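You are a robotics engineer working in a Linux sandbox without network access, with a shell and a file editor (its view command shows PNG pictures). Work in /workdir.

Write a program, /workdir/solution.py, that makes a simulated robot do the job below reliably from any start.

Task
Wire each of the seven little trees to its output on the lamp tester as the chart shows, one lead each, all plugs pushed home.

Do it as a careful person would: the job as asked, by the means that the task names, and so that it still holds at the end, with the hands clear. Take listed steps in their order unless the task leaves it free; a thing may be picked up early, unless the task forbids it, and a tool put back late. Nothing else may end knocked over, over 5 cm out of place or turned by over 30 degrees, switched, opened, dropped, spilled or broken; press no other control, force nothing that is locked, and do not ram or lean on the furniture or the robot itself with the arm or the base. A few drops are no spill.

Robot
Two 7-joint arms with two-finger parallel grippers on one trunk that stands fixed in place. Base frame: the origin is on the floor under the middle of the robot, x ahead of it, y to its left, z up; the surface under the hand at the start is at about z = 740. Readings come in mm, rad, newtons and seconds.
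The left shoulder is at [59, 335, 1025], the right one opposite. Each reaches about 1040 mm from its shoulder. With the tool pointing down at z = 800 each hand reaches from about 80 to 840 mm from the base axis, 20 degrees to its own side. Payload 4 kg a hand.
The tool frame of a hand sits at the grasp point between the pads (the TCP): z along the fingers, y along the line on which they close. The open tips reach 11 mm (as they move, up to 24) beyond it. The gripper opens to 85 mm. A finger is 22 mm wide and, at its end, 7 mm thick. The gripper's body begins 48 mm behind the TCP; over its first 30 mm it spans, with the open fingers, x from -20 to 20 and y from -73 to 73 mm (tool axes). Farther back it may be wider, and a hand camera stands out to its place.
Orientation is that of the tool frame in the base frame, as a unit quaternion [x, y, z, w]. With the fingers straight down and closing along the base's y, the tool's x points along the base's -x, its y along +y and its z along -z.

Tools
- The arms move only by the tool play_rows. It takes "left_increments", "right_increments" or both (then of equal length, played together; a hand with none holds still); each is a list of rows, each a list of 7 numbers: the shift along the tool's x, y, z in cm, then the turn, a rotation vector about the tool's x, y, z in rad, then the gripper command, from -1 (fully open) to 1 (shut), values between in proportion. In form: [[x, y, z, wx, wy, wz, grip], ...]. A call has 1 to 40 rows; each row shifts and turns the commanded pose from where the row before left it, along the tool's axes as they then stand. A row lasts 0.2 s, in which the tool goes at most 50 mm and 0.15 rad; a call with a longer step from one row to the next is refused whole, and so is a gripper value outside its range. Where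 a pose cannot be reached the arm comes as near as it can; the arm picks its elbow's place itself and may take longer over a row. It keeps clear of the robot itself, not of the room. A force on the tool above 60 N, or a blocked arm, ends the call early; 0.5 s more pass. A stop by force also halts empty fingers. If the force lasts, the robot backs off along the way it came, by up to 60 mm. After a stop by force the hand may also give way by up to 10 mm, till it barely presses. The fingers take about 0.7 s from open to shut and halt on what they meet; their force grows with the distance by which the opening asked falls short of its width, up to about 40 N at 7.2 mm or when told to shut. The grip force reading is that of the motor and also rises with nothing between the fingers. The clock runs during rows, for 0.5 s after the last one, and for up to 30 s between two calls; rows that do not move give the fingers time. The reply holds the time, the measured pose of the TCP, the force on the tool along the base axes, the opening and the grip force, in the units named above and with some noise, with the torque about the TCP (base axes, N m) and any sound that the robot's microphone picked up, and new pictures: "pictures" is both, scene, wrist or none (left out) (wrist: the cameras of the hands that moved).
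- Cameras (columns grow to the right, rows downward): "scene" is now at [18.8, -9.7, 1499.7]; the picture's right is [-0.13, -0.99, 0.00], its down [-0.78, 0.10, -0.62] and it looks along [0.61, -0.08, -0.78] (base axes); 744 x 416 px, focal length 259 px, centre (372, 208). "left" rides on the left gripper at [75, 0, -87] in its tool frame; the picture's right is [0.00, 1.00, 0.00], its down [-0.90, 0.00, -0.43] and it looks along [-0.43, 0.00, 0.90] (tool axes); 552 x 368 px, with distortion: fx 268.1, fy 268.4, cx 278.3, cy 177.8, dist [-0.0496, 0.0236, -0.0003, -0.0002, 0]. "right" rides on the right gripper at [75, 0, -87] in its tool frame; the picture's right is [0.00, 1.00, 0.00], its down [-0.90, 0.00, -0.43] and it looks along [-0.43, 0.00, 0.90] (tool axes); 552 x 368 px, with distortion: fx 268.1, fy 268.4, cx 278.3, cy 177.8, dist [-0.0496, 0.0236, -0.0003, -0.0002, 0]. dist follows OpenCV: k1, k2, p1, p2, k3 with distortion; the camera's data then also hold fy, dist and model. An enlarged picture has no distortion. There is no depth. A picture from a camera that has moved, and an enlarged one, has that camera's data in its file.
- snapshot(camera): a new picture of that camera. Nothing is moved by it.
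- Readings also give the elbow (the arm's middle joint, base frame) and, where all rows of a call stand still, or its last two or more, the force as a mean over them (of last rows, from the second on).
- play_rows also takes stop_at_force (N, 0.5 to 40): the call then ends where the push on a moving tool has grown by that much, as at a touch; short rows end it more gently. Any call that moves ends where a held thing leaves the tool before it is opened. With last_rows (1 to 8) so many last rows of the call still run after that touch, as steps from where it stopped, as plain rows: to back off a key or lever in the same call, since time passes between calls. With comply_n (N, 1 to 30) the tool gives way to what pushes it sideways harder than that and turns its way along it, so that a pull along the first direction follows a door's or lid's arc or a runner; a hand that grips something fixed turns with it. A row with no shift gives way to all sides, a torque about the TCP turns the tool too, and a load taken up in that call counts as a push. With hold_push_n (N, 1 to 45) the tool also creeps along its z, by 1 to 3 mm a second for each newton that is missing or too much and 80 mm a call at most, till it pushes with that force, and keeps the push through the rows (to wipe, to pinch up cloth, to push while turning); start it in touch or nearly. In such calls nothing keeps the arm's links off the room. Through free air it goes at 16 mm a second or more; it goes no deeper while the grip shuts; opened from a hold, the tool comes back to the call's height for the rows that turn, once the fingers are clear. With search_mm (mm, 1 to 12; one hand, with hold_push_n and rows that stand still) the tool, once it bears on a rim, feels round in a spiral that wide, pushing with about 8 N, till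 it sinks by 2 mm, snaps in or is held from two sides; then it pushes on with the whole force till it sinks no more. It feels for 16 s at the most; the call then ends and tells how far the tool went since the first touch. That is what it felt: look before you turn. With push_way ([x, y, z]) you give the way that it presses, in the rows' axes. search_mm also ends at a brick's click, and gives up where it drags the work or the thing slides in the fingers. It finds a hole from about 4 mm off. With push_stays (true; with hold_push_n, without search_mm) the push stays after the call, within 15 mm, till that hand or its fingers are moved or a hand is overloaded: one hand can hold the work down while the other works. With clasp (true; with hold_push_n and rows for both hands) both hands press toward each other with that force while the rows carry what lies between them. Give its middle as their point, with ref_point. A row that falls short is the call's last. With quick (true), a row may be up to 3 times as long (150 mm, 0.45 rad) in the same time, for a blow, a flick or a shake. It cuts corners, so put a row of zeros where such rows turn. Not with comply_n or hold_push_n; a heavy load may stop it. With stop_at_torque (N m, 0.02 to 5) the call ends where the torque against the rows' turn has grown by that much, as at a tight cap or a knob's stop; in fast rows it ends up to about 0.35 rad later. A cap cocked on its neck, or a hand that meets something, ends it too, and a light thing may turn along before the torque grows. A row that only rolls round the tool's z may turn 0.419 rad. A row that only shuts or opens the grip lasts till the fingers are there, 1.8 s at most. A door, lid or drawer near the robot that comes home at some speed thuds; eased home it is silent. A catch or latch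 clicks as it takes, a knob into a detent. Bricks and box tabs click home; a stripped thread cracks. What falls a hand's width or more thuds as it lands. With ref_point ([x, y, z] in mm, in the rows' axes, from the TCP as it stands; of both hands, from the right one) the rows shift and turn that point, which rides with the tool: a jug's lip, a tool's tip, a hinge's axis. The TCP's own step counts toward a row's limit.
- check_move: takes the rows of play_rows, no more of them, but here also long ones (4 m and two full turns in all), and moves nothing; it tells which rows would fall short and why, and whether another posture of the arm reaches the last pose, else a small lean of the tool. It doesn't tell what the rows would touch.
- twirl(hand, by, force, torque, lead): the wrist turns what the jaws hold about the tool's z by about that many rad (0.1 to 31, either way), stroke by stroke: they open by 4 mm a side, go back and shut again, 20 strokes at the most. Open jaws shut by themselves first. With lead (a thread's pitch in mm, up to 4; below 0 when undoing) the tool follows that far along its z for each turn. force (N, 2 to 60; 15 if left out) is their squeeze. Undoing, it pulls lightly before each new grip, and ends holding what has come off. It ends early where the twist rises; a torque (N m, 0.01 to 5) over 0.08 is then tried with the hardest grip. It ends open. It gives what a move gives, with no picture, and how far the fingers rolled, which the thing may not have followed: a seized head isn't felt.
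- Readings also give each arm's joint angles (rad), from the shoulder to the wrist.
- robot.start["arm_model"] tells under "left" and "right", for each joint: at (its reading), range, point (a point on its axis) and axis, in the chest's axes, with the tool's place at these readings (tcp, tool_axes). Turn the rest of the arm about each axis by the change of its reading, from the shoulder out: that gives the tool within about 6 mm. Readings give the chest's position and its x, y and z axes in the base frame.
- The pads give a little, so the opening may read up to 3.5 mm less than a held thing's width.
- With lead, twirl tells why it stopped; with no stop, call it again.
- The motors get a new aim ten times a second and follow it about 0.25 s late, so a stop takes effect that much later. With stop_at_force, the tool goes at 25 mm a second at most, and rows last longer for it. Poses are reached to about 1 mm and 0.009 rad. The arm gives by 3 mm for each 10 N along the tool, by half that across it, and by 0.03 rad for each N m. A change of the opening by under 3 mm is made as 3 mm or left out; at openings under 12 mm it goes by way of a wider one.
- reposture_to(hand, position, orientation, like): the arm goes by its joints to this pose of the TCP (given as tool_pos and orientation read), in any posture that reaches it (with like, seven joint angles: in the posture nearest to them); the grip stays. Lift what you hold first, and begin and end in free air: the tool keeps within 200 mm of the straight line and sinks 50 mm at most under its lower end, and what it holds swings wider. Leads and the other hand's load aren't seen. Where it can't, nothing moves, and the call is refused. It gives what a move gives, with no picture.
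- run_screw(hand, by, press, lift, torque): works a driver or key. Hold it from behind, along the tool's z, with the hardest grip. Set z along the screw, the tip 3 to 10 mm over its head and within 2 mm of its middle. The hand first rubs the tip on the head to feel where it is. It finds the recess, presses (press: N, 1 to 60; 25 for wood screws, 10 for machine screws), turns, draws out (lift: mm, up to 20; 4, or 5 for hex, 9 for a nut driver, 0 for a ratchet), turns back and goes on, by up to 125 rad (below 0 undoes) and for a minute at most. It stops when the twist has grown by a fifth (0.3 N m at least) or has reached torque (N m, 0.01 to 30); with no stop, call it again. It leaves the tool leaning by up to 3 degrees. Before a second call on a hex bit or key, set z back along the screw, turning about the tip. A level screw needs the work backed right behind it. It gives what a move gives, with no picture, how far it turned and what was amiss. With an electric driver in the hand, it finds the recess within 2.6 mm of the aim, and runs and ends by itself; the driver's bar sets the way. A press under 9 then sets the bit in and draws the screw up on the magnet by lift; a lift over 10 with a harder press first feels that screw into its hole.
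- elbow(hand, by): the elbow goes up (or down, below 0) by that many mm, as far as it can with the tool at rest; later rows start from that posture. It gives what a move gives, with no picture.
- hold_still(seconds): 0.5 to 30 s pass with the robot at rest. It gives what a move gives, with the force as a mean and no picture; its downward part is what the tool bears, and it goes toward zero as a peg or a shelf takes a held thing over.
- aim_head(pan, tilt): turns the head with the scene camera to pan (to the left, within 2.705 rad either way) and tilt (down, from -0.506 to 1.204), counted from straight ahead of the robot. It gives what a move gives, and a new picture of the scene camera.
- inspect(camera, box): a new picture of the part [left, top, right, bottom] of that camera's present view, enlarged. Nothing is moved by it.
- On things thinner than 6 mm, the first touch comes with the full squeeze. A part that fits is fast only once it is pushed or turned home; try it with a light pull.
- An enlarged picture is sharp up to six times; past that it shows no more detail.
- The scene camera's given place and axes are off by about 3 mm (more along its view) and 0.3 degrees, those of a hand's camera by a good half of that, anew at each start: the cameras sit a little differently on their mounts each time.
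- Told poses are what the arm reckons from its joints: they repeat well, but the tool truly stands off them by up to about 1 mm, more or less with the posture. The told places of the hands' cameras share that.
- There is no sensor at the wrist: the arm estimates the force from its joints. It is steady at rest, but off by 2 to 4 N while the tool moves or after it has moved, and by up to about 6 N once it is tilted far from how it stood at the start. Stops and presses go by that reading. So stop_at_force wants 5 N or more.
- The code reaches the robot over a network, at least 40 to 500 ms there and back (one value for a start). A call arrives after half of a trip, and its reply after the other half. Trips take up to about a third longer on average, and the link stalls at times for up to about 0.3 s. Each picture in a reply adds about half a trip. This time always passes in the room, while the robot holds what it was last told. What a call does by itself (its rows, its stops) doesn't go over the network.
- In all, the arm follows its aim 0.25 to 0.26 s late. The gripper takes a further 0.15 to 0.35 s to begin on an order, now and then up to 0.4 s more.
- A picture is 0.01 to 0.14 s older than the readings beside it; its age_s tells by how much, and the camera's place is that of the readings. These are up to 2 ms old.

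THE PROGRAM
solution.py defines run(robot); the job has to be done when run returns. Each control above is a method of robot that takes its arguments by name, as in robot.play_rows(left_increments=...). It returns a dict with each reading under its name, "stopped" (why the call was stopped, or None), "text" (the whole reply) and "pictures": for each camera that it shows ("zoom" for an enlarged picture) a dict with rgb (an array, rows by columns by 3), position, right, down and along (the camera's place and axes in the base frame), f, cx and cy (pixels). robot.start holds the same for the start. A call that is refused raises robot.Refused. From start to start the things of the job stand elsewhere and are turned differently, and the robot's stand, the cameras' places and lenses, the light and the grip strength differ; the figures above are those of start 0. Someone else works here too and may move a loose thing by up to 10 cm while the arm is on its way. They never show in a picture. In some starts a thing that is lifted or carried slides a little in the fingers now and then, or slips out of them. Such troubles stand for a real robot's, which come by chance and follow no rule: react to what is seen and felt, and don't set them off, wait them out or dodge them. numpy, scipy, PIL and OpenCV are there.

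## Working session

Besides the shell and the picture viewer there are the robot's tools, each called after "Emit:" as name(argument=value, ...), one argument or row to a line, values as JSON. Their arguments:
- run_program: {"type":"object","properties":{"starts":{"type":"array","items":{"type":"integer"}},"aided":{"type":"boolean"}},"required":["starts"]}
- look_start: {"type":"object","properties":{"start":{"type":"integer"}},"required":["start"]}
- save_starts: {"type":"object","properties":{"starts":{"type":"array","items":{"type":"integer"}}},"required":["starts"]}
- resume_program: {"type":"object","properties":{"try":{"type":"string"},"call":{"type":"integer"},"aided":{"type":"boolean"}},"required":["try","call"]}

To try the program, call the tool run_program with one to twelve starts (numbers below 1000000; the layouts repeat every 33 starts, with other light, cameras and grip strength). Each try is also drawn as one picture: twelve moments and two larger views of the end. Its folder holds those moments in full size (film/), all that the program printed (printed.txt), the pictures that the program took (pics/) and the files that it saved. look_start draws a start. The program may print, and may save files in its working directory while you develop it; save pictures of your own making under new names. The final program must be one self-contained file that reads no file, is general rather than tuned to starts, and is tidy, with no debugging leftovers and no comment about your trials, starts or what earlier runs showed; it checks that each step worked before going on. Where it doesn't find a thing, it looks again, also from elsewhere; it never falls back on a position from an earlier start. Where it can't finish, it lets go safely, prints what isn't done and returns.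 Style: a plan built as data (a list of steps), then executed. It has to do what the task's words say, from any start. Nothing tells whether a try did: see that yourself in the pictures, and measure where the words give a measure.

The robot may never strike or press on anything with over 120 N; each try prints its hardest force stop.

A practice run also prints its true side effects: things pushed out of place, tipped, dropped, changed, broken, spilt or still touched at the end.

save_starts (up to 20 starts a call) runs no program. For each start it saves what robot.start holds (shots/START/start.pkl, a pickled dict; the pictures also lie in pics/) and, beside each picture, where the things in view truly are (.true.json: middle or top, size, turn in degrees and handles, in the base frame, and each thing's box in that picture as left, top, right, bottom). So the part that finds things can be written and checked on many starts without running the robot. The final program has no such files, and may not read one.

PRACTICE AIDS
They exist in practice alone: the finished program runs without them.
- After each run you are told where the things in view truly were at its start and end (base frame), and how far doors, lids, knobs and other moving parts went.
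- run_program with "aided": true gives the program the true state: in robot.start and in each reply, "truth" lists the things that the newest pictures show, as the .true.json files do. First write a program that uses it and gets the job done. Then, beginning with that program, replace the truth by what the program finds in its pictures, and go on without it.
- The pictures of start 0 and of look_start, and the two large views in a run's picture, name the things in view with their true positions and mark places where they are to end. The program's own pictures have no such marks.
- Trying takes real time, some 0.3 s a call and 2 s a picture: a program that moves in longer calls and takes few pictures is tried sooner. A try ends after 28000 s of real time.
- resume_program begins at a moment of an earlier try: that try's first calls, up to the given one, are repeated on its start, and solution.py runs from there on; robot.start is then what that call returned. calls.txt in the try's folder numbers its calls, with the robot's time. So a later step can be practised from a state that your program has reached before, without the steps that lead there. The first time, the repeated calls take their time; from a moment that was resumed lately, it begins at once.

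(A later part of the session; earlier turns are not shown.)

```bash
cd /workdir; cat src/f_job.py src/z_debug.py
```

```text
# ---------------------------------------------------------------- the work

class Bench:
    """The robot at the bench, with what it knows of the things there."""

    def __init__(self, robot):
        self.robot = robot
        self.hands = [Hand(robot, "left"), Hand(robot, "right")]
        self.head = self.middle = self.boxes = self.scene = None
        self.connections, self.setbacks = [], []

    # ---- looking

    def zoom(self, depths, heights, widths):
        """An enlarged head picture of a region, given from the middle of the row of boxes."""
        points = np.array([self.middle + [x, y, z] for x, z in zip(depths, heights) for y in widths])
        pixels = project(self.head, points).clip(0, self.head["rgb"].shape[1::-1])
        box = [int(v) for v in (*pixels.min(0), *pixels.max(0))]
        return self.robot.inspect(camera="scene", box=box)["pictures"]["zoom"]

    def table_pictures(self):
        return [self.zoom((-300, 100), (TABLE, TABLE + 70), widths) for widths in ((-20, 560), (-560, 20))]

    def find_things(self):
        """Find the boxes, and read from the chart which tree's socket belongs to which output."""
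        for hand in self.hands:
            hand.opening = OPEN
            hand.park()
        for pan, tilt in ((0, 0.85), (0.15, 0.75), (-0.15, 0.95), (0.4, 0.85), (-0.4, 0.85)):
            self.head = self.robot.aim_head(pan=pan, tilt=tilt)["pictures"]["scene"]
            view = View.level([self.head], TROUGH_TOP * UP, 0.0, (350, 950), (-700, 700), 4.0)
            red, green, blue = np.moveaxis(view.rgb, -1, 0)
            lawn = view.place(*np.nonzero((green > 2 * blue) & (green > 1.15 * red) & (green > 50)))
            if len(lawn) < 100:
                continue
            self.middle = np.array([np.percentile(lawn[:, 0], 5), np.percentile(lawn[:, 1], [2, 98]).mean(), 0])
            cams = self.table_pictures()
            self.boxes = find_boxes(cams, self.middle)
            chart = read_chart(self.zoom((130, 330), (TABLE + 20, TABLE + 390), (-300, 300)))
            if self.boxes and chart:
                tester, *troughs = self.boxes
                trees = [Socket(box, k) for box in troughs for k in range(box.count)]
                unlike = [[np.linalg.norm(ring_colour(cams, tree) - colour) for colour, _ in chart] for tree in trees]
                self.connections = [(trees[t], Socket(tester, chart[c][1] - 1))
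                                    for t, c in zip(*linear_sum_assignment(unlike))]
                return
        raise Mishap("the boxes and the chart were not found")

    def survey(self):
        """With the hands out of the way, see where the boxes and all leads are now."""
        for hand in self.hands:
            hand.park()
        cams = self.table_pictures()
        for box in self.boxes:
            if not follow_box(cams, box):
                raise Mishap(f"the {box.name} is not to be seen")
            box.filled = {k for k in box.filled if not looks_empty(cams, Socket(box, k))}
        view = TableView.level(cams, at_height(self.middle, PLUG_Z), 0.0,
                               (-LEADS_DEPTH, 120), (-LEADS_HALF_WIDTH, LEADS_HALF_WIDTH)).mapped(self.boxes)
        seated = [seated_plug(Socket(box, k)) for box in self.boxes for k in sorted(box.filled)]
        shown = [slide_to_height(plug.place, view.eye, PLUG_Z) for plug in seated]
        plugs = seated + [plug for plug in view.plugs()
                          if all(np.linalg.norm(plug.place - place) > 18 for place in shown)]
        plugs = pair_plugs(view, plugs, self.connections, self.scene.plugs if self.scene else [])
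        self.scene = Scene(self.boxes, view, plugs, self.setbacks)
        return self.scene

    def hover(self, hand, place, yaw):
        """Look at the table from above a place that the head camera has shown."""
        above = Pose(at_height(place + hand.bias, HOVER_Z), yaw).moved(-25)
        while not above.clear_of(self.boxes, 8):
            above = above.moved(up=12)
        hand.move(above.at(max(above.place[2], TREE_TOP + 35)), above, look=True)
        return TableView.level([hand.camera], at_height(place + hand.bias, PLUG_Z), yaw,
                               (-75, 50), (-60, 60), 0.5).mapped(self.boxes)

    # ---- handling plugs and cords

    def take(self, grasp):
        """Take a loose plug by its body and lift it."""
        hand, seen = grasp.hand, grasp.plug
        self.setbacks.append(seen.place)
        hand.opening = grasp.opening
        expected = Plug(seen.place + hand.bias, seen.yaw)
        near = [plug for plug in self.hover(hand, seen.place, seen.yaw).plugs() if plug.lies_as(expected, 13)]
        if not near:
            raise Mishap("the plug is not where it was")
        grasp = replace(grasp, plug=near[0])
        LOG("hover", near[0].place - seen.place, wrap(near[0].yaw - seen.yaw), near[0].doubtful)
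        for other in self.hands:
            if other is hand or not other.bias.any():
                other.bias = other.bias + (near[0].place - seen.place - other.bias) * (0.5 if other.bias.any() else 1)

        landing = grasp.pose(grasp.landing)
        hand.move(landing.drawn_back(hand.pose.place[2] - GRASP_Z - 10), landing.drawn_back(16))
        hand.feel(landing.drawn_back(-9))
        height = (hand.pose.drawn_back(-FINGER_TIPS).place[2] - grasp.dip) - TABLE
        LOG("touch", height, grasp.shallow)
        if height > 3 * CORD_RADIUS:
            raise Mishap("the fingers came down on something")
        on_cord = height > CORD_RADIUS + 0.3
        grasp.shallow |= on_cord
        landing, grip = (grasp.pose(along).moved(up=np.clip(height - 2 * CORD_RADIUS * on_cord, -1.2, 1.2))
                         for along in (grasp.landing, GRIP_AT))
        hand.move(landing)
        if grasp.landing != GRIP_AT:
            hand.set_opening(OPEN)
            if hand.feel(grip, force=8):
                raise Mishap("the fingers could not slide to the plug")
        hand.set_opening(SHUT)
        if not hand.holds_plug:
            raise Mishap("the fingers did not close on the plug alone")
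        hand.depth = grasp.depth
        grip = grip.moved(-28 if grasp.backs_out else 0)
        hand.move(grip, grip.drawn_back(CARRY_Z - GRASP_Z), stride=15)
        if not hand.holds_plug:
            raise Mishap("the plug slipped")
        self.setbacks.pop()

    def draw_out(self, hand, landing):
        """Hoist a lead from under the others, and set its lower plug down at the landing."""
        start = hand.pose
        top = hoisted(start.place)
        while not hand.reaches(top):
            top = replace(top, place=top.place + 0.1 * (hoisted(landing.place).place - top.place))
        if hand.feel(top, force=9, stride=14):
            self.setbacks.append(start.place)
            hand.move(start, stride=28)
            raise Mishap("the lead is caught")
        SNAP(hand, "top")
        over = hoisted(landing.moved(PIN_END).place)
        hand.move(over, stride=14)
        SNAP(hand, "over")

    def carry(self, hand, goal):
        """Carry a plug to a pose, passing well in front of the boxes."""
        start, end = hand.pose, replace(goal.at(CARRY_Z), yaw=hand.own_yaw(goal.yaw))
        for back in span(0, 160, 20):
            way = [replace(pose, place=pose.place - [back * share, 0, 0])
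                   for pose, share in ((start, 1.0), (end, 0.5))] + [end]
            path = [step for a, b in zip([start] + way, way) for step in a.steps_to(b, 20)]
            if all(step.clear_of(self.boxes, 0) and step.moved(25).clear_of(self.boxes, 0) for step in path[1:]):
                break
        hand.move(*way, stride=28)
        hand.move(goal, stride=12, look=True)
        if not hand.holds_plug:
            raise Mishap("the plug slipped")

    def lay_down(self, hand, spot):
        spot = spot.at(PLUG_Z + hand.depth)
        self.carry(hand, spot.moved(up=22))
        hand.feel(spot)
        hand.set_opening(OPEN)

    def plug_in(self, hand, socket):
        """Push the plug in this hand home into a socket, and let go of it."""
        yaw, lean = socket.box.yaw, plan_lean(hand, socket, socket.box.filled)
        self.carry(hand, seated_pose(socket.place + hand.bias, yaw, lean, hand.depth).moved(-42))
        centre_camera(hand)
        home = seated_pose(find_socket(hand, socket), yaw, lean, hand.depth)
        hand.move(home.moved(-30), home.moved(BODY_END - PIN_END - 4), stride=8)
        snapped = hand.push(30, search=5)
        LOG("push", snapped, local(hand.pose.place, home.place, yaw), hand.pose.place[2] - home.place[2], "lean", lean, "cam", hand.camera_shift)
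        if not snapped:
            snapped = hand.push(40)
            LOG("push 2", snapped, local(hand.pose.place, home.place, yaw), hand.pose.place[2] - home.place[2])
        if not snapped and local(hand.pose.place, home.place, yaw)[0] < -9:
            hand.move(hand.pose.moved(-30), stride=8)
            raise Mishap(f"the pin did not find {socket}")
        socket.box.filled.add(socket.index)
        if not snapped:
            farther_back = hand.pose.moved(-5)
            hand.set_opening(OPEN)
            hand.move(farther_back)
            hand.set_opening(SHUT)
            if not hand.holds_plug:
                raise Mishap(f"the plug fell from {socket}")
            snapped = hand.push(45)
            LOG("push 3", snapped, local(hand.pose.place, home.place, yaw), hand.pose.place[2] - home.place[2])
        hand.set_opening(OPEN)

    def tug(self, plug, far_end=False):
        """Pull a lead a little way by its cord, to bring an end of it out into the open."""
        choice = choose_tug(self.scene, self.hands, plug, far_end)
        if choice is None:
            raise Mishap("the cord cannot be pinched anywhere")
        hand, start, end = choice
        LOG("tug", hand.name, start.place, end.place)
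        self.setbacks.append(start.place)
        hand.opening = PINCH
        view = self.hover(hand, start.place, start.yaw)
        piece = plug.cord[np.linalg.norm(plug.cord - at_height(start.place, CORD_Z), axis=1) < 22]
        across = span(-6, 6, 0.5)
        shifts = hand.bias + across[:, None] * leftward(start.yaw)
        cover = view.sample(blur(view.cords, 3), slide_to_height(piece + shifts[:, None], view.eye, PLUG_Z)).mean(1)
        best = (cover - 0.02 * abs(across)).argmax()
        if cover[best] < 0.45:
            raise Mishap("the cord is not where it was")
        start = replace(start, place=start.place + shifts[best])
        hand.move(start.at(hand.pose.place[2] - 10), start.moved(up=20))
        hand.feel(start.moved(up=-3))
        hand.move(hand.pose.moved(up=0.7))
        hand.set_opening(SHUT)
        LOG("pinch", hand.width, hand.pose.place)
        if not 1.0 < hand.width < 5.5:
            raise Mishap("the fingers did not close on one cord")
        hand.feel(start.moved(up=4), end.moved(up=4), force=8)
        hand.set_opening(PINCH)

    def let_go(self):
        """Bring the hands to rest, with what they held laid on the table."""
        for hand in self.hands:
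            if hand.holds and hand.pose.place[2] > GRASP_Z + 8:
                low = replace(hand.pose, lean=0.0, pitch=0.0).at(CARRY_Z)
                while not low.at(GRASP_Z).clear_of(self.boxes, 45):
                    low = replace(low, place=low.place - [15, 0, 0])
                hand.play(hand.rows([low, low.at(GRASP_Z + 25)], 20, rest=0))
                hand.feel(low.at(GRASP_Z))
            if hand.opening == SHUT:
                hand.set_opening(OPEN)
            try:
                hand.park()
            except Mishap:
                hand.robot.hold_still(seconds=0.5)

    # ---- the steps of the plan

    def fill(self, socket, mate):
        """Bring a socket one move nearer to being filled, by the lead that is in its mate or by an unused one."""
        if mate.filled:
            self.finish_lead(socket, self.scene.seated(mate))
        else:
            self.begin_lead(socket, mate)

    def begin_lead(self, socket, mate):
        choice = choose_lead(self.scene, self.hands, socket, mate)
        if choice is None:
            loose = [plug for plug in self.scene.plugs if plug.socket is None]
            if not loose:
                raise Mishap("no loose plug is to be seen")
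            taker = best_hand(self.hands, mate)
            return self.free(max(loose, key=lambda plug: taker.side * plug.place[1]), taker)
        grasp, landing = choice
        LOG("first", socket, grasp.hand.name, grasp.plug.place, grasp.plug.yaw, grasp.landing, grasp.lean, grasp.cost, "to", landing.place, landing.yaw)
        self.take(grasp)
        self.draw_out(grasp.hand, landing)
        self.plug_in(grasp.hand, socket)

    def finish_lead(self, socket, begun):
        plug = begun.partner
        if plug is None:
            return self.tug(begun, far_end=True)
        grasp = choose_grasp(self.scene, self.hands, plug, socket)
        LOG("second", socket, plug.place, plug.yaw, plug.sureness, grasp and (grasp.hand.name, grasp.landing, grasp.lean, round(grasp.cost)))
        if grasp is None or plug.sureness < 6:
            return self.free(plug, best_hand(self.hands, socket))
        self.take(grasp)
        self.plug_in(grasp.hand, socket)

    def free(self, plug, taker):
        """Bring a plug to where it lies in the open, and in the taker's reach."""
        grasp = choose_grasp(self.scene, self.hands, plug)
        LOG("free", plug.place, grasp and grasp.hand.name)
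        if grasp is None:
            return self.tug(plug)
        spot = choose_spot(self.scene, plug, {grasp.hand, taker})
        self.take(grasp)
        self.lay_down(grasp.hand, spot)


@dataclass
class Step:
    """Push a plug home into socket; its lead's other plug belongs in mate."""
    socket: Socket
    mate: Socket
    tries: int = 0

    def __str__(self):
        return f"plug into {self.socket}"


def make_plan(bench):
    """Two steps for each tree: its output, then the tree itself.

    Each hand fills its farthest output first, while there is room to lean over the nearer ones.
    """
    def order(connection):
        tree, output = connection
        hand = best_hand(bench.hands, tree)
        return -hand.side, hand.side * output.place[1]

    return [step for tree, output in sorted(bench.connections, key=order)
            for step in (Step(output, tree), Step(tree, output))]


def carry_out(bench, plan):
    """Look, and work at the first step that is not done, until all are done or one fails too often."""
    step = plan[0]
    while step.tries < TRIES:
        try:
            bench.survey()
            step = next((step for step in plan if not step.socket.filled), None)
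            if step is None:
                return
            bench.fill(step.socket, step.mate)
        except (Mishap, bench.robot.Refused) as trouble:
            print(f"{step}: {trouble}")
            bench.let_go()
        step.tries += 1


def run(robot):
    bench = Bench(robot)
    try:
        bench.find_things()
    except (Mishap, robot.Refused) as trouble:
        print(f"Nothing is wired: {trouble}")
        return
    plan = make_plan(bench)
    carry_out(bench, plan)
    bench.let_go()
    undone = [step for step in plan if not step.socket.filled]
    for step in undone:
        print(f"Not done: {step}")
    if not undone:
        print("All seven trees are wired.")


# ======== development only
import pickle, time, traceback
np.set_printoptions(precision=2, suppress=True, linewidth=170)
_STATE = {"n": 0, "t": 0.0, "s": 0}
def LOG(*a):
    with open("log.txt", "a") as f:
        print(f"#{_STATE['n']} {_STATE['t']:.0f}s", *[round(float(v), 2) if isinstance(v, (float, np.floating)) else v for v in a], file=f)
_print = print
def print(*a, **k):
    if "file" not in k:
        LOG("!!", *a)
        a = (f"#{_STATE['n']}",) + tuple(str(v).replace(" of the lead from socket", "").replace(" of the", "")[:170] for v in a)
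    _print(*a, **k)

class _Spy:
    def __init__(s, robot):
        s.robot, s.start, s.Refused = robot, robot.start, robot.Refused
    def __getattr__(s, name):
        def call(**k):
            r = getattr(s.robot, name)(**k)
            _STATE["n"] += 1
            _STATE["t"] = r.get("t", _STATE["t"])
            if name == "play_rows":
                h = "left" if "left_increments" in k else "right"
                extra = [l for l in r["text"].split("\n") if not l.startswith(("left_", "right_", "chest", "head", "t:", "left joints", "right joints", "stops so", "stopped"))]
                with open("moves.txt", "a") as f:
                    _print(_STATE["n"], r["t"], h[0], len(k[h + "_increments"]), r[h + "_tool_pos"], r[h + "_force"], r[h + "_grip_width"], r["stopped"] or "", *extra, file=f)
            return r
        return call

def _draw(view, plugs):
    im = np.ascontiguousarray(np.clip(view.rgb, 0, 255).astype(np.uint8))
    cols = [(255,0,0),(0,0,255),(255,0,255),(255,140,0),(0,200,255),(255,255,0),(140,0,200),(255,255,255)] * 4
    px = lambda p: tuple(int(round(v)) for v in view.pixel(slide_to_height(p, view.eye, PLUG_Z)[:2])[::-1])
    done, n = set(), 0
    for k, p in enumerate(plugs):
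        if p.cord is not None and id(p) not in done:
            done.add(id(p.partner)); cv2.polylines(im, [np.int32([px(q) for q in p.cord])], False, cols[n], 1, cv2.LINE_AA); n += 1
        cv2.line(im, px(p.point(0.)), px(p.point(34.)), (255,60,60), 1, cv2.LINE_AA); cv2.circle(im, px(p.place), 2, (0,255,0), -1)
        if not p.socket: cv2.putText(im, "%.0f" % p.sureness, px(p.point(20.) + [14, 10, 0]), 0, .4, (0,0,120), 1, cv2.LINE_AA)
    return im

_survey, _pictures = Bench.survey, Bench.table_pictures
def _table_pictures(self):
    self.cams = _pictures(self)
    return self.cams
def _survey2(self):
    t = time.process_time()
    scene = _survey(self)
    im = _draw(scene.view, scene.plugs)
    cv2.putText(im, "#%d" % _STATE["n"], (5, 25), 0, .8, (255, 0, 0), 2)
    cv2.imwrite("sv%03d.jpg" % _STATE["n"], im[:, :, ::-1])
    pickle.dump(dict(cams=self.cams, boxes=[dict(vars(b)) for b in self.boxes], middle=self.middle, head=self.head,
                     wired=[[(self.boxes.index(s.box), s.index) for s in w] for w in self.connections],
                     hands=[(h.bias, h.camera_shift) for h in self.hands]), open("sv%03d.pkl" % _STATE["n"], "wb"))
    LOG("survey", len(scene.plugs), *[(b.place[:2].round(1).tolist(), round(float(np.degrees(b.yaw)), 1)) for b in self.boxes], "rings", max(RINGS, default=0)); RINGS.clear()
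    return scene
Bench.survey, Bench.table_pictures = _survey2, _table_pictures

_run, _plan = run, make_plan
def SNAP(hand, name):
    if SNAPS:
        hand.robot.snapshot(camera="scene"); LOG("snap", name, hand.pose.place, hand.reply[hand.name + "_force"])
def make_plan(bench):
    plan = _plan(bench)
    LOG("plan", [s.socket.index + 1 for s in plan[::2]])
    return plan[:STEPS]
def run(robot):
    try:
        _run(_Spy(robot))
    except Exception:
        LOG(traceback.format_exc()); _print(traceback.format_exc()[-600:])
```

```bash
cd /workdir; ls runs | tail -20; ls runs/013_start13 | head -50; cat runs/013_start13/log.txt | cut -c1-220 | head -90; cat tmp/t10.py; cat tmp/off.py; cat tmp/sv.py
```

```text
009_start2
010_start0
010_start13
010_start2
011_start0
011_start1
011_start13
011_start2
012_start0
012_start1
013_start0
013_start1
013_start13
013_start18
013_start2
013_start3
013_start4
013_start7
014_start0
015_start1
calls.txt
film
film.png
log.txt
moves.txt
pics
printed.txt
solution.py
sv008.jpg
sv008.pkl
sv024.jpg
sv024.pkl
sv040.jpg
sv040.pkl
sv056.jpg
sv056.pkl
sv070.jpg
sv070.pkl
sv089.jpg
sv089.pkl
sv103.jpg
sv103.pkl
sv120.jpg
sv120.pkl
sv134.jpg
sv134.pkl
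sv151.jpg
sv151.pkl
sv165.jpg
sv165.pkl
sv181.jpg
sv181.pkl
sv195.jpg
sv195.pkl
sv211.jpg
sv211.pkl
sv228.jpg
sv228.pkl
#6 11s plan [6, 4, 2, 1, 3, 5, 7]
#8 11s survey 14 ([590.2, -32.4], 3.4) ([597.0, 265.4], 0.0) ([582.2, -291.4], -2.5) rings 0
#8 11s first socket 6 of the tester left [541.55 340.3  747.  ] 1.57 -7.0 0 0.0 to [439.79 285.   765.  ] 1.77
#9 20s hover [-1.05  2.45  0.  ] 0.03 False
#11 24s touch 0.1 False
#18 60s rings [0.05 0.02 0.66 0.07] [-2.47 -0.65  0.  ]
#20 69s push True [11.76  4.76] 0.0 lean -0.0 cam -0.88
#24 76s survey 14 ([598.2, -27.2], -0.1) ([597.0, 265.4], 0.0) ([582.2, -291.4], -2.5) rings 0.19
#24 76s second socket 4 of the long trough [456.25 302.   747.  ] 1.52 45.75 ('left', 41, 0, 30)
#25 83s hover [0.08 1.73 0.  ] 0.0 False
#27 87s touch 0.3 False
#34 103s rings [0.   0.65] [-2.5  0.5  0. ]
#36 110s push True [5.6  0.27] -0.3 lean -0.0 cam -0.88
#40 116s survey 14 ([598.2, -27.2], -0.1) ([598.0, 265.4], 0.0) ([582.2, -291.4], -2.5) rings 0.23
#40 116s first socket 4 of the tester left [480.55 390.7  747.  ] 1.55 -7.0 0 0.0 to [442.76 375.   765.  ] 1.77
#41 122s hover [-0.56  2.6   0.  ] 0.04 False
#43 126s touch 0.1 False
#50 161s rings [0.02 0.03 0.67 0.08] [-2.5 -0.5  0. ]
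#52 168s push True [ 7.07 -0.51] -0.1 lean -0.0 cam -0.5
#56 175s survey 14 ([598.2, -27.2], -0.1) ([598.0, 265.4], 0.0) ([582.2, -291.4], -2.5) rings 0.22
#56 175s second socket 2 of the long trough [467.85 384.   747.  ] 1.52 44.23 ('left', -7.0, 0, 0)
#57 180s hover [-1.22  2.84  0.  ] 0.0 False
#59 185s touch 0.0 False
#64 196s rings [0.   0.64 0.  ] [-2.5  0.5  0. ]
#66 204s push True [ 5.19 -0.03] -0.1 lean -0.0 cam -0.75
#70 210s survey 14 ([598.2, -27.2], -0.1) ([598.0, 265.4], 0.0) ([582.2, -291.4], -2.5) rings 0.22
#70 210s first socket 2 of the tester left [468.25 256.3  747.  ] 1.48 41 0 30.0 to [402.76 450.   765.  ] 1.86
#71 217s hover [-0.7  -1.95  0.  ] 0.04 True
#73 221s touch 0.0 False
#83 265s rings [0.06 0.68 0.03] [-2.   1.5  0. ]
#85 273s push True [ 5.16 -0.29] 0.0 lean -0.0 cam -0.62
#89 280s survey 14 ([598.2, -28.2], 0.2) ([598.0, 265.4], 0.0) ([582.2, -291.4], -2.5) rings 0.21
#89 280s second socket 1 of the long trough [463.7  460.75 747.  ] 1.48 44.7 ('left', -7.0, 0, 0)
#90 285s hover [-1.2  2.2  0. ] 0.02 False
#92 289s touch 0.0 False
#97 300s rings [0.57] [-2.5  1.5  0. ]
#99 307s push True [4.51 0.5 ] -0.2 lean -0.0 cam -0.88
#103 313s survey 14 ([598.2, -28.2], 0.2) ([598.0, 265.4], 0.0) ([582.2, -291.4], -2.5) rings 0.21
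#103 313s first socket 1 of the tester left [411.55 293.95 747.  ] 1.46 -7.0 0 0.0 to [402.77 480.   765.  ] 1.87
#104 318s hover [-0.56  1.12  0.  ] 0.01 False
#106 323s touch -0.1 False
#114 362s rings [0.69 0.04] [-2.    0.99  0.  ]
#116 369s push True [ 6.99 -0.28] 0.2 lean -0.0 cam -0.38
#120 375s survey 14 ([598.2, -28.2], 0.2) ([598.0, 265.4], 0.0) ([582.2, -291.4], -2.5) rings 0.21
#120 375s second socket 3 of the long trough [476.8 495.5 747. ] 1.42 44.49 ('left', -7.0, 0, 0)
#121 380s hover [-0.42  4.12  0.  ] 0.02 False
#123 385s touch -0.1 False
#128 396s rings [0.5] [-3.    0.25  0.  ]
#130 403s push True [ 6.21 -0.04] 0.0 lean -0.0 cam -0.62
#134 410s survey 14 ([598.2, -28.2], 0.2) ([598.0, 265.4], 0.0) ([582.2, -291.4], -2.5) rings 0.23
#134 410s first socket 3 of the tester right [ 414.4 -401.   747. ] -1.53 -7.0 0 0.0 to [ 392.77 -375.    765.  ] -1.9
#135 414s hover [-1.34  1.08  0.  ] -0.02 False
#137 419s touch -0.1 False
#145 455s rings [0.65 0.  ] [-3.   -1.01  0.  ]
#147 463s push True [7.49 0.95] -0.1 lean 0.0 cam -1.0
#151 469s survey 14 ([598.2, -28.2], 0.2) ([598.0, 265.4], 0.0) ([582.2, -291.4], -2.5) rings 0.23
#151 469s second socket 1 of the short trough [ 473.3  -408.85  747.  ] -1.5 44.46 ('right', -7.0, 0, 0)
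#152 474s hover [-2.89  1.93  0.  ] -0.04 False
#154 479s touch -0.1 False
#159 490s rings [0.53 0.05] [-2.11 -2.41  0.  ]
#161 498s push True [18.05 -4.39] -0.3 lean 0.0 cam -1.25
#165 504s survey 14 ([598.2, -28.2], 0.2) ([598.0, 265.4], 0.0) ([596.1, -297.4], -1.1) rings 0.24
#165 504s first socket 5 of the tester right [ 487.55 -295.25  747.  ] -1.64 -7.0 0 0.0 to [ 407.42 -465.    765.  ] -1.85
#166 512s hover [-1.98  1.15  0.  ] -0.02 False
#168 516s touch -0.1 False
#175 554s rings [0.64 0.  ] [-2.   -0.51  0.  ]
#177 561s push True [6.79 0.71] -0.5 lean 0.0 cam -1.0
#181 567s survey 14 ([598.2, -28.2], 0.2) ([598.0, 265.4], 0.0) ([596.1, -297.4], -1.1) rings 0.24
#181 567s second socket 3 of the short trough [ 442.55 -473.1   747.  ] -1.55 44.69 ('right', -7.0, 0, 0)
#182 572s hover [-2.63  0.98  0.  ] 0.0 False
#184 576s touch 0.0 False
#189 587s rings [0.01 0.56] [-2.04 -1.96  0.  ]
#191 594s push True [ 7.83 -0.49] 0.0 lean 0.0 cam -1.12
#195 601s survey 14 ([598.2, -28.2], 0.2) ([598.0, 265.4], 0.0) ([598.1, -298.5], -0.5) rings 0.24
#195 601s first socket 7 of the tester right [ 451.9  -337.25  747.  ] -1.48 -7.0 0 0.0 to [ 408.09 -510.    765.  ] -1.88
#196 606s hover [-2.65  3.29  0.  ] -0.0 False
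#198 610s touch -0.1 False
#205 647s rings [0.65] [-1.49 -1.51  0.  ]
#207 655s push True [5.95 0.75] 0.5 lean 0.0 cam -1.12
#211 662s survey 14 ([598.2, -28.2], 0.2) ([598.0, 265.4], 0.0) ([598.1, -298.5], 0.0) rings 0.23
#211 662s second socket 2 of the short trough [ 426.25 -525.95  747.  ] -1.36 44.88 ('right', -7.0, 0, 0)
#212 666s hover [-3.34  4.47  0.  ] -0.02 False
#214 671s touch 0.2 False
#220 684s rings [0.59] [-0.5 -4.   0. ]
#222 704s push False [-4.11 -2.69] 0.5 lean 0.0 cam -1.12
#223 707s push 2 True [ 5.89 -3.1 ] 0.4
#228 715s survey 14 ([598.2, -28.2], 0.2) ([598.0, 265.4], 0.0) ([598.1, -302.5], 0.3) rings 0.24
#228 715s !! All seven trees are wired.
from off import *
ims=[]
for f,tcp in (('012_start1/pics/020',[632.4,385.7,1270.3]),('012_start1/pics/063',[578.6,342.5,1270.1]),('012_start0/pics/020',[671.2,312.7,1270.4]),('012_start0/pics/044',[665.2,254.3,1270.4])):
    try: c=pic(f'/workdir/runs/{f}_scene.png')
    except Exception as e: print(glob.glob('/workdir/runs/012_start0/pics/*scene.png')); continue
    v=View([c],np.array([tcp[0]-200,tcp[1],1300.]),np.array([0,0,-1.]),np.array([1.,0,0]),(580,280))
    im=np.ascontiguousarray(v.rgb); 
    for z in (740,770,800): cv2.line(im,(0,1300-z),(30,1300-z),(255,0,0))
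    for dx in (0,-50,-100): cv2.line(im,(200+dx,560),(200+dx,579),(255,0,0))
    ims.append(im)
save(np.hstack(ims))
S=np.array([59,335,1025.]);L1,L2=421,314
def arm(p):
    z=p.axes[:,2]; w=p.place-310*z-S; d=np.linalg.norm(w)
    if d>730: return d,9,9
    el=np.arcsin(w[2]/d)+np.arccos((L1**2+d*d-L2**2)/(2*L1*d)); h=w*[1,1,0]/np.hypot(*w[:2])
    f=(w-L1*(np.cos(el)*h+np.sin(el)*UP))/L2
    return d,np.pi/2-el,np.arccos(f@z)
for pitch in (-0.9,-0.7):
  print('pitch',pitch)
  for x in (330,420,520,640):
    row=[]
    for y in (80,200,330,450,540):
        best=max(((min(a[1]-0.1,(2.04-a[2])*1.0,(720-a[0])/200),yaw,a) for yaw in span(-0.3,2.4,0.1) for a in [arm(Pose(np.array([x,y,1262.]),yaw,0,pitch).moved(35))]),key=lambda t:t[0])
        row.append('yaw%4.1f d%3d q2%5.2f q6%4.2f'%(best[1],*best[2]))
    print(x,' | '.join(row))
import sys,pickle,glob,json,time,os
def load_src():
    src=''.join(open(f).read() for f in sorted(glob.glob('/workdir/src/[a-y]_*.py')))
    open('/workdir/tmp/core.py','w').write(src)
load_src()
sys.path.insert(0,'/workdir/tmp')
from core import *
import core
def pic(path):
    c=json.load(open(path[:-4]+'.json')); c['rgb']=cv2.imread(path)[:,:,::-1].copy(); return c
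def save(im,name='m'): cv2.imwrite(f'/workdir/tmp/{name}.png',np.clip(im,0,255).astype(np.uint8)[:,:,::-1] if im.ndim==3 else np.clip(im,0,255).astype(np.uint8))
np.set_printoptions(precision=2,suppress=True,linewidth=170)
core.LOG=print; core.SNAP=lambda *a:None
class _R:
    start=pickle.load(open('/workdir/shots/0/start.pkl','rb'))
def bench_of(path):
    d=pickle.load(open(path if path[0]=='/' else '/workdir/runs/'+path,'rb')); b=Bench(_R); b.middle=d['middle']; b.head=d['head']
    b.boxes=new_boxes()
    for bx,v in zip(b.boxes,d['boxes']): vars(bx).update(v)
    b.connections=[tuple(Socket(b.boxes[i],k) for i,k in w) for w in d['wired']]
    for h,(bias,cs) in zip(b.hands,d['hands']): h.park=lambda:None; h.bias=bias; h.camera_shift=cs
    b.cams=d['cams']; b.table_pictures=lambda:d['cams']
    return b
import sys,cv2,numpy as np
# sv.py cols scale files : survey overlays, cropped
cols=int(sys.argv[1]); k=float(sys.argv[2]); ims=[]
for f in sys.argv[3:]:
    i=cv2.imread('/workdir/runs/'+f+('' if '.' in f else '.jpg'))[20:,70:-70].copy(); cv2.putText(i,f,(3,i.shape[0]-6),0,.55,(0,255,255),1); ims.append(cv2.resize(i,None,fx=k,fy=k,interpolation=cv2.INTER_AREA))
while len(ims)%cols: ims.append(ims[0]*0)
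cv2.imwrite('/workdir/tmp/m.png',np.vstack([np.hstack(ims[r:r+cols]) for r in range(0,len(ims),cols)]))
```

View /workdir/start0/pics/000_scene.png

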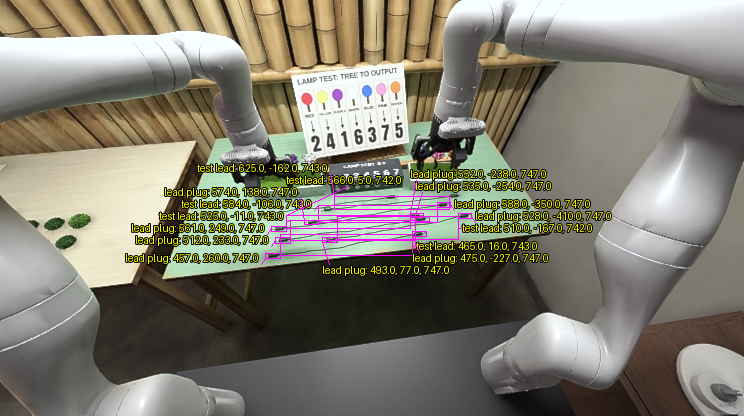

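```bash
cd /workdir; python tmp/sv.py 2 0.75 013_start13/sv008 013_start13/sv024 013_start13/sv089 013_start13/sv134 013_start13/sv181 013_start13/sv228; cat tmp/test_posture.py; cat runs/014_start0/printed.txt runs/015_start1/printed.txt | cut -c1-250
```

```text
np.set_printoptions(precision=2, suppress=True, linewidth=170)
def LOG(*a):
    with open("log.txt","a") as f: print(*a,file=f)
def J(h,name):
    LOG(name.ljust(8), h.pose.place.round(), np.array(h.reply[h.name+"_joint angles"]), "elbow", np.round(h.reply[h.name+"_elbow"]), round(h.reply["t"],1), "SHORT" if "out of reach" in h.reply["text"] else "")
def go(h,name,goal,n=1,stride=40,snap=False):
    steps=h.pose.steps_to(replace(goal,yaw=h.own_yaw(goal.yaw)),stride)
    for k in range(1,n+1):
        h.play(h.rows([steps[len(steps)*k//n-1]],stride,rest=0)); J(h,name)
        if snap: h.robot.snapshot(camera="scene")
def run(robot):
    if robot.start["t"]>50:
        h=Hand(robot,"left"); h.opening=SHUT; J(h,"start"); robot.snapshot(camera="scene")
        go(h,"lay",Pose(np.array([639.3,-70.3,818]),0.007,-0.35),5,28,True); return
    for nm in ("left","right"):
        h=Hand(robot,nm); s=h.side; h.opening=OPEN; h.park(); J(h,"home"); like=h.reply[nm+"_joint angles"]
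        for variant in (("old","yaw") if nm=="left" else ("yaw",)):
            LOG(variant)
            p=Pose(np.array([480.,300*s,820]),1.57*s); go(h,"grasp",p)
            yaw=0 if variant=="old" else 1.5*s
            go(h,"top",Pose(np.array([480.,320*s,1270]),yaw,pitch=-0.9),2)
            go(h,"over",Pose(np.array([480.,500*s,1270]),yaw,pitch=-0.9))
            go(h,"lay",Pose(np.array([580.,45*s,830]),0),3)
            go(h,"up",h.pose.at(950)); go(h,"home",h.home)
            try:
                h.reply=robot.reposture_to(hand=nm,position=h.home.place.tolist(),orientation=Rotation.from_matrix(h.home.axes).as_quat().tolist(),like=like); J(h,"repost")
            except robot.Refused as e: LOG("refused",e)
```

View /workdir/tmp/m.png

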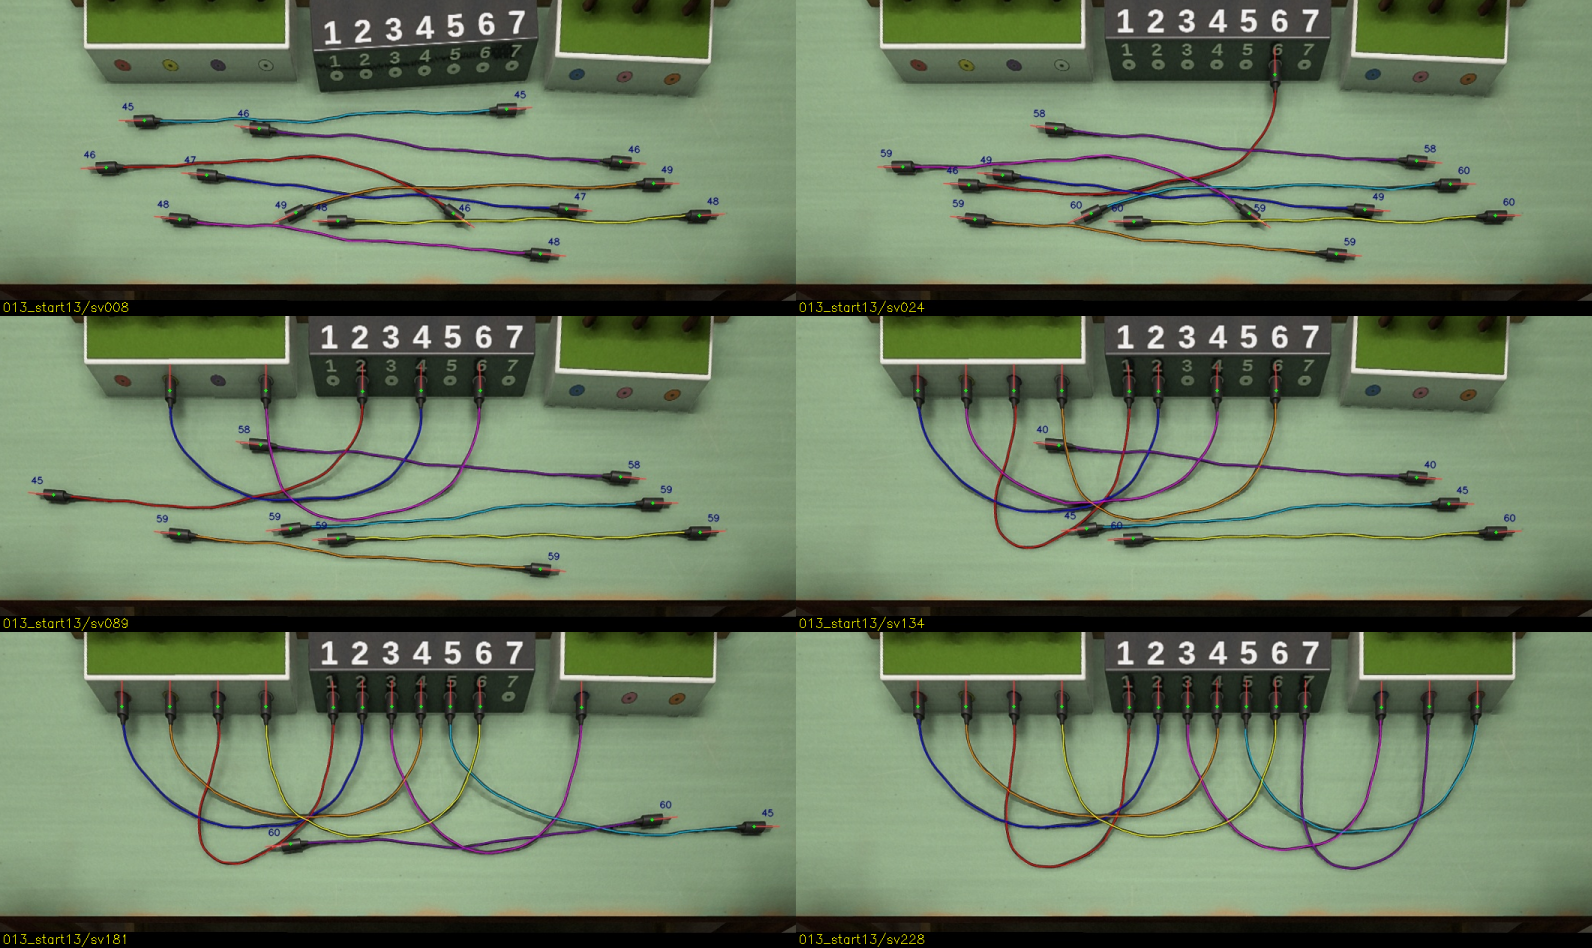

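```bash
cd /workdir; for d in runs/01[0-3]_*; do echo "$d: $(grep -h ' push' $d/log.txt | awk '{s=$0; sub(/^#[0-9]+ [0-9]+s /,"",s); sub(/\].*/,"]",s); gsub(/push /,"",s); gsub(/True/,"T",s); gsub(/False/,"F",s); gsub(/ +/," ",s); printf "%s; ", s}')"; done | cut -c1-600; grep -h -o "heard.*" runs/013_*/moves.txt | cut -c1-100 | sort | uniq -c | sort -rn | head; sed -n '/^22[0-3] /p' runs/013_start13/moves.txt | cut -c1-600
```

```text
runs/010_start0: T [ 0.9 -0.55]; 
runs/010_start13: T [2.12 0.25]; 
runs/010_start2: T [3.79 0.7 ]; T [ 7.48 -2.18]; T [-0.03 -0.32]; T [1.74 0.62]; 
runs/011_start0: T [ 2. -0.6]; T [5.36 1.22]; T [ 2.3 -0.25]; F [-0.06 0.46]; F [-0.06 0.46]; F [42.71 6. ]; F [42.78 5.28]; 
runs/011_start1: T [ 1.46 -0.05]; T [ 4.64 -0.24]; T [ 3.42 -0.54]; T [0.44 0.61]; T [0.66 0.13]; T [ 3.07 -0.91]; T [0.62 0.17]; T [ 3.7 -0.3]; T [-0.49 0.1 ]; T [ 3.59 -0.39]; T [ 1.2 -0.09]; T [ 3.91 -1.34]; T [ 3.37 -0.26]; T [1.92 0.37]; 
runs/011_start13: T [ 3.7 -0.06]; T [11.93 3.81]; T [2.48 0.01]; T [3.59 0.35]; T [21.71 1.17]; F [-0.76 -0.68]; F [-0.97 -1.68]; 
runs/011_start2: T [5.54 0.41]; T [ 9.88 -1.77]; T [ 1.91 -0.05]; T [5.22 0.58]; T [9.05 2.57]; 
runs/012_start0: T [ 3.15 -0.54]; T [ 3.52 -0.76]; T [ 3.46 -0.24]; F [-1.7 -3.47]; 
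runs/012_start1: T [ 7.51 -1.48]; T [6.21 0.04]; T [ 6.06 -0.93]; T [4.41 0.06]; 
runs/013_start0: T [ 4.33 -0.52]; T [ 4.87 -0.34]; T [ 3.52 -0.5 ]; 
runs/013_start1: T [ 6.72 -1.23]; T [ 5.56 -0.28]; T [ 6.53 -0.58]; T [ 4.78 -0.2 ]; 
runs/013_start13: T [11.76 4.76]; T [5.6 0.27]; T [ 7.07 -0.51]; T [ 5.19 -0.03]; T [ 5.16 -0.29]; T [4.51 0.5 ]; T [ 6.99 -0.28]; T [ 6.21 -0.04]; T [7.49 0.95]; T [18.05 -4.39]; T [6.79 0.71]; T [ 7.83 -0.49]; T [5.95 0.75]; F [-4.11 -2.69]; 2 T [ 5.89 -3.1 ]; 
runs/013_start18: T [ 4.48 -0.96]; T [6.32 0.46]; T [ 2.74 -0.29]; 
runs/013_start2: T [ 6.52 -1.43]; T [13.43 -1.46]; T [ 5.5 -0.39]; T [4.94 0. ]; T [ 5.2 -0.64]; T [4.81 0.06]; T [ 4.59 -0.35]; T [2.14 1.13]; T [7.9 0.58]; F [20.16 2.88]; 2 F [20.58 3.16]; T [8.58 0.33]; T [7.84 0.25]; T [9.02 3.58]; 
runs/013_start3: T [ 6.48 -0.64]; T [23.92 -2.02]; T [ 5.74 -0.71]; T [ 3.37 -0.41]; T [ 5.54 -0.85]; T [ 4.33 -0.09]; T [ 3.89 -0.23]; T [ 3.95 -0.54]; T [3.74 0.57]; T [15.08 -1.85]; F [-14.75 -1.26]; 2 F [-14.05 -1.16]; F [-12.8 -3.16]; 2 F [-12.7 -3.06]; F [-13.5 -3.69]; 2 F [-13.5 -4.19]; F [-14.72 -1.63]; 2 F [-13.82 -1.33]; F [-13.89 -2.77]; 2 F [-13.89 -2.97]; F [-19.26 0.67]; 2 F [-19.26 0.67]; F [-14.28 -2.56]; 2 F [-14.18 -2.66]; F [-14.08 -0.99]; 2 F [-11.98 -0.68]; 
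runs/013_start4: T [ 3.07 -0.67]; T [7.3 0.7]; T [ 2.62 -0.63]; T [6.59 1. ]; T [ 2.89 -0.9 ]; T [ 0.86 -0.18]; T [ 3.21 -0.52]; T [ 1.51 -0.56]; T [5.89 1.02]; T [19.94 -2.59]; T [5.49 0.38]; F [17.78 -3.49]; 2 F [18.1 -3.64]; 3 F [16.45 -4.87]; T [6.09 0.28]; T [3.8 0.42]; 
runs/013_start7: T [ 4.54 -0.85]; F [-0.52 -0.34]; 2 F [ 1.98 -0.25]; F [0.51 2.51]; 2 F [ 0.5 -0.49]; 3 F [-2. 0.02]; F [-17.18 -1.67]; 2 F [-17.28 -1.67]; F [-17.95 -1.71]; 2 F [-17.95 -1.71]; T [-1. -0.4]; T [ 3.51 -0.38]; T [ 2.59 -0.53]; T [ 0.57 -0.54]; T [ 2.6 -0.42]; T [19.18 0.91]; T [16.12 -1.84]; T [-0.59 0.15]; T [ 3.92 -0.71]; F [13.43 -4.91]; 2 F [15.35 -5.48]; 3 F [12.94 -4.13]; 
     70 heard: snap
      1 heard: thud
220 683.5 r 5 [532.8, -295.7, 788.4] [1.6, -1.5, -1.2] 13.7 
221 685.8 r 6 [557.1, -299.4, 787.9] [2.7, -1.5, -0.7] 13.7 
222 703.7 r 10 [570.6, -301.8, 788.5] [-5.9, -7.1, -9.3] 13.7  the right tool went since the first touch: [6.7, -3.1, 0.1]
223 706.6 r 10 [580.6, -302.2, 788.4] [-38.6, -4.0, -0.7] 13.7  heard: snap
```

```bash
cd /workdir; tail -n +62 runs/013_start3/log.txt | cut -c1-200 | head -50; awk '$1>=160 && $1<=200' runs/013_start3/moves.txt | cut -c1-220
```

```text
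#184 578s push True [ 4.33 -0.09] -0.1 lean -0.0 cam 1.5
#188 584s survey 14 ([650.3, -29.2], -0.2) ([651.0, 262.4], -0.2) ([620.7, -289.2], -9.8) rings 0.24
#188 584s first socket 1 of the tester left [457.    77.55 747.  ] 1.57 -7.0 0 0.0 to [450.66 480.   765.  ] 1.88
#190 592s hover [-2.12  1.13  0.  ] 0.02 False
#192 597s touch 0.0 False
#199 637s rings [0.63 0.  ] [-1.49  2.5   0.  ]
#201 650s push True [ 3.89 -0.23] 0.4 lean -0.0 cam 1.25
#206 657s survey 14 ([650.3, -29.2], -0.2) ([651.0, 262.4], -0.2) ([620.7, -289.2], -9.8) rings 0.26
#206 657s second socket 3 of the long trough [485.7 498.  747. ] 1.55 43.62 ('left', -7.0, 0, 0)
#207 661s hover [-2.11 -5.19  0.  ] 0.0 False
#209 665s touch 0.0 False
#214 677s rings [0.49] [-1.99  1.76  0.  ]
#216 684s push True [ 3.95 -0.54] -0.5 lean -0.0 cam 1.75
#220 690s survey 14 ([650.3, -29.2], -0.2) ([651.0, 261.4], 0.1) ([620.7, -289.2], -9.8) rings 0.25
#220 690s first socket 3 of the tester right [ 564.55 -286.05  747.  ] -1.55 -7.0 0 0.0 to [ 470.66 -390.    765.  ] -1.83
#221 696s hover [-3.31  5.59  0.  ] -0.0 False
#223 700s touch 0.3 False
#230 737s rings [0.64 0.  ] [-0.5 -0.5  0. ]
#232 744s push True [3.74 0.57] 0.3 lean 0.0 cam 1.0
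#237 752s survey 14 ([650.3, -29.2], -0.2) ([651.0, 261.4], 0.1) ([620.7, -289.2], -9.8) rings 0.25
#237 752s second socket 1 of the short trough [ 505.55 -407.25  747.  ] -1.54 44.98 ('right', -7.0, 0, 0)
#238 757s hover [-2.29  9.41  0.  ] 0.02 False
#240 761s touch 0.3 False
#245 772s rings [0.51 0.  ] [ 0.07 -2.55  0.  ]
#247 780s push True [15.08 -1.85] 0.0 lean 0.0 cam 0.75
#251 786s survey 14 ([650.3, -29.2], -0.2) ([651.0, 261.4], 0.1) ([633.0, -294.4], -11.0) rings 0.23
#251 786s first socket 5 of the tester right [ 435.25 -312.3   747.  ] -1.52 -7.0 0 0.0 to [ 454.76 -465.    765.  ] -1.86
#252 792s hover [-0.69  5.5   0.  ] -0.03 False
#254 796s touch 0.1 False
#261 834s rings [0.6  0.03] [-1.51 -4.5   0.  ]
#263 849s push False [-14.75  -1.26] 0.5 lean 0.0 cam 0.88
#264 850s push 2 False [-14.05  -1.16] -0.6
#266 853s !! plug into socket 5 of the tester: the pin did not find socket 5 of the tester
#272 864s survey 14 ([650.3, -29.2], -0.2) ([651.0, 261.4], 0.1) ([633.0, -294.4], -11.0) rings 0.25
#272 864s first socket 5 of the tester right [ 475.95 -481.75  747.  ] -1.57 -7.0 0 0.0 to [ 454.76 -465.    765.  ] -1.86
#273 868s hover [-1.23  6.94  0.  ] 0.0 False
#275 872s touch -0.1 False
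#282 907s rings [0.61 0.  ] [-2.01 -5.24  0.  ]
#285 923s push False [-12.8   -3.16] 0.6 lean 0.0 cam 0.88
#286 924s push 2 False [-12.7   -3.06] 0.9
#288 928s !! plug into socket 5 of the tester: the pin did not find socket 5 of the tester
#295 939s survey 14 ([650.3, -29.2], -0.2) ([651.0, 261.4], 0.1) ([633.0, -294.4], -11.0) rings 0.26
#295 939s first socket 5 of the tester right [ 475.3 -443.3  747. ] -1.36 -7.0 0 0.0 to [ 454.76 -465.    765.  ] -1.86
#296 944s hover [-2.17  7.35  0.  ] 0.0 False
#298 948s touch -0.1 False
#306 985s rings [0.6  0.04] [-1.52 -6.    0.  ]
#309 1001s push False [-13.5   -3.69] -0.1 lean 0.0 cam 0.75
#310 1002s push 2 False [-13.5   -4.19] 0.1
#312 1006s !! plug into socket 5 of the tester: the pin did not find socket 5 of the tester
#319 1018s survey 14 ([650.3, -29.2], -0.2) ([651.0, 261.4], 0.1) ([633.0, -294.4], -11.0) rings 0.24
160 493.6 l 6 [478.0, 410.6, 764.0] [0.6, -1.6, 3.6] 21.2 stopped in row 6 (left hand): the force on the tool changed by as much as was asked; the commanded pose now lies on the row's line, as far along as the tool got
161 495.1 l 3 [478.0, 409.5, 765.1] [0.2, -0.4, 0.6] 21.2 
162 496.9 l 2 [478.0, 409.4, 765.1] [0.1, -0.4, 0.7] 13.6 
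163 499.2 l 7 [478.1, 409.7, 817.5] [-0.4, -0.6, -0.8] 13.6 
164 518.2 l 33 [512.0, 409.7, 1270.2] [0.5, -1.6, 1.5] 13.6 
165 520.7 l 8 [488.6, 475.0, 1270.1] [-1.3, -2.9, 1.9] 13.6 
166 529.2 l 27 [586.6, 41.6, 819.6] [0.5, -1.3, 1.5] 13.6 
167 530.7 l 3 [585.6, 42.7, 818.7] [0.7, -1.4, 0.6] 13.6 
168 532.6 l 5 [585.6, 42.9, 788.1] [0.4, -1.9, 1.9] 13.6 
169 534.9 l 6 [608.6, 47.8, 788.1] [-0.7, -0.7, 1.0] 13.6 
170 543.8 l 10 [631.7, 47.1, 788.1] [-0.1, 0.9, 1.0] 13.6 stopped in row 10 (left hand): it sank and bears again, or is held from two sides; the commanded pose is now the measured one the left tool went since the first t
171 545.5 l 2 [631.8, 47.6, 787.8] [-4.8, 1.7, 3.4] 21.2 
172 550.2 l 19 [379.2, 468.7, 990.9] [0.2, 0.0, 0.2] 21.2 
175 554.9 l 8 [473.6, 431.6, 849.9] [0.2, 0.3, 2.9] 21.2 
176 557.0 l 5 [474.7, 449.9, 781.0] [-0.1, -0.8, 2.2] 21.2 
177 559.1 l 6 [475.3, 449.7, 764.1] [0.0, -0.9, 2.7] 21.2 stopped in row 6 (left hand): the force on the tool changed by as much as was asked; the commanded pose now lies on the row's line, as far along as the tool got
178 560.5 l 3 [474.3, 449.7, 765.1] [0.7, -1.2, 1.2] 21.2 
179 562.2 l 2 [474.3, 449.7, 765.0] [0.7, -0.7, 1.5] 13.6 
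180 564.5 l 7 [475.0, 450.1, 818.0] [0.4, -0.6, 0.5] 13.6 
181 568.4 l 15 [586.5, 351.1, 818.6] [-1.7, 0.0, 0.9] 14.0 
182 570.2 l 5 [586.5, 351.2, 787.4] [-1.7, 0.4, 2.9] 13.6 
183 572.5 l 6 [607.7, 353.2, 788.2] [-0.7, -0.8, 1.8] 13.6 
184 577.9 l 10 [630.7, 353.4, 787.9] [-1.2, 0.5, 2.6] 13.6 stopped in row 10 (left hand): it sank and bears again, or is held from two sides; the commanded pose is now the measured one the left tool went since the first 
185 579.6 l 2 [630.8, 353.4, 787.9] [-0.4, -0.4, 1.5] 21.2 
186 584.2 l 19 [379.1, 469.9, 989.3] [0.4, -1.3, 1.1] 21.2 
189 590.9 l 15 [454.5, 48.4, 848.0] [0.6, -1.2, 2.2] 21.2 
190 592.5 l 3 [454.8, 47.9, 849.9] [0.2, -1.4, 0.9] 21.2 
191 594.6 l 5 [454.7, 71.7, 781.1] [-0.4, -0.7, 2.3] 21.2 
192 596.7 l 6 [454.7, 71.6, 764.0] [-0.9, -0.1, 3.0] 21.2 stopped in row 6 (left hand): the force on the tool changed by as much as was asked; the commanded pose now lies on the row's line, as far along as the tool got
193 598.2 l 3 [455.6, 72.3, 765.1] [-0.8, -0.7, 1.4] 21.2 
194 599.8 l 2 [455.6, 72.3, 765.0] [-0.8, -0.6, 1.5] 13.6 
195 602.2 l 7 [455.4, 71.0, 818.0] [-0.6, -1.1, 0.4] 13.6 
196 621.2 l 33 [490.7, 71.9, 1270.0] [0.3, -2.0, -0.1] 13.6 
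197 628.9 l 34 [477.7, 507.1, 1271.0] [-1.1, -2.6, 2.4] 13.6 
198 635.1 l 27 [586.1, 82.4, 819.0] [-0.5, -1.1, -0.5] 13.6 
199 637.0 l 5 [585.4, 83.2, 787.9] [0.6, -1.5, 2.2] 13.6 
200 639.3 l 6 [608.6, 86.4, 788.1] [-1.6, -2.3, 1.8] 13.6 
```

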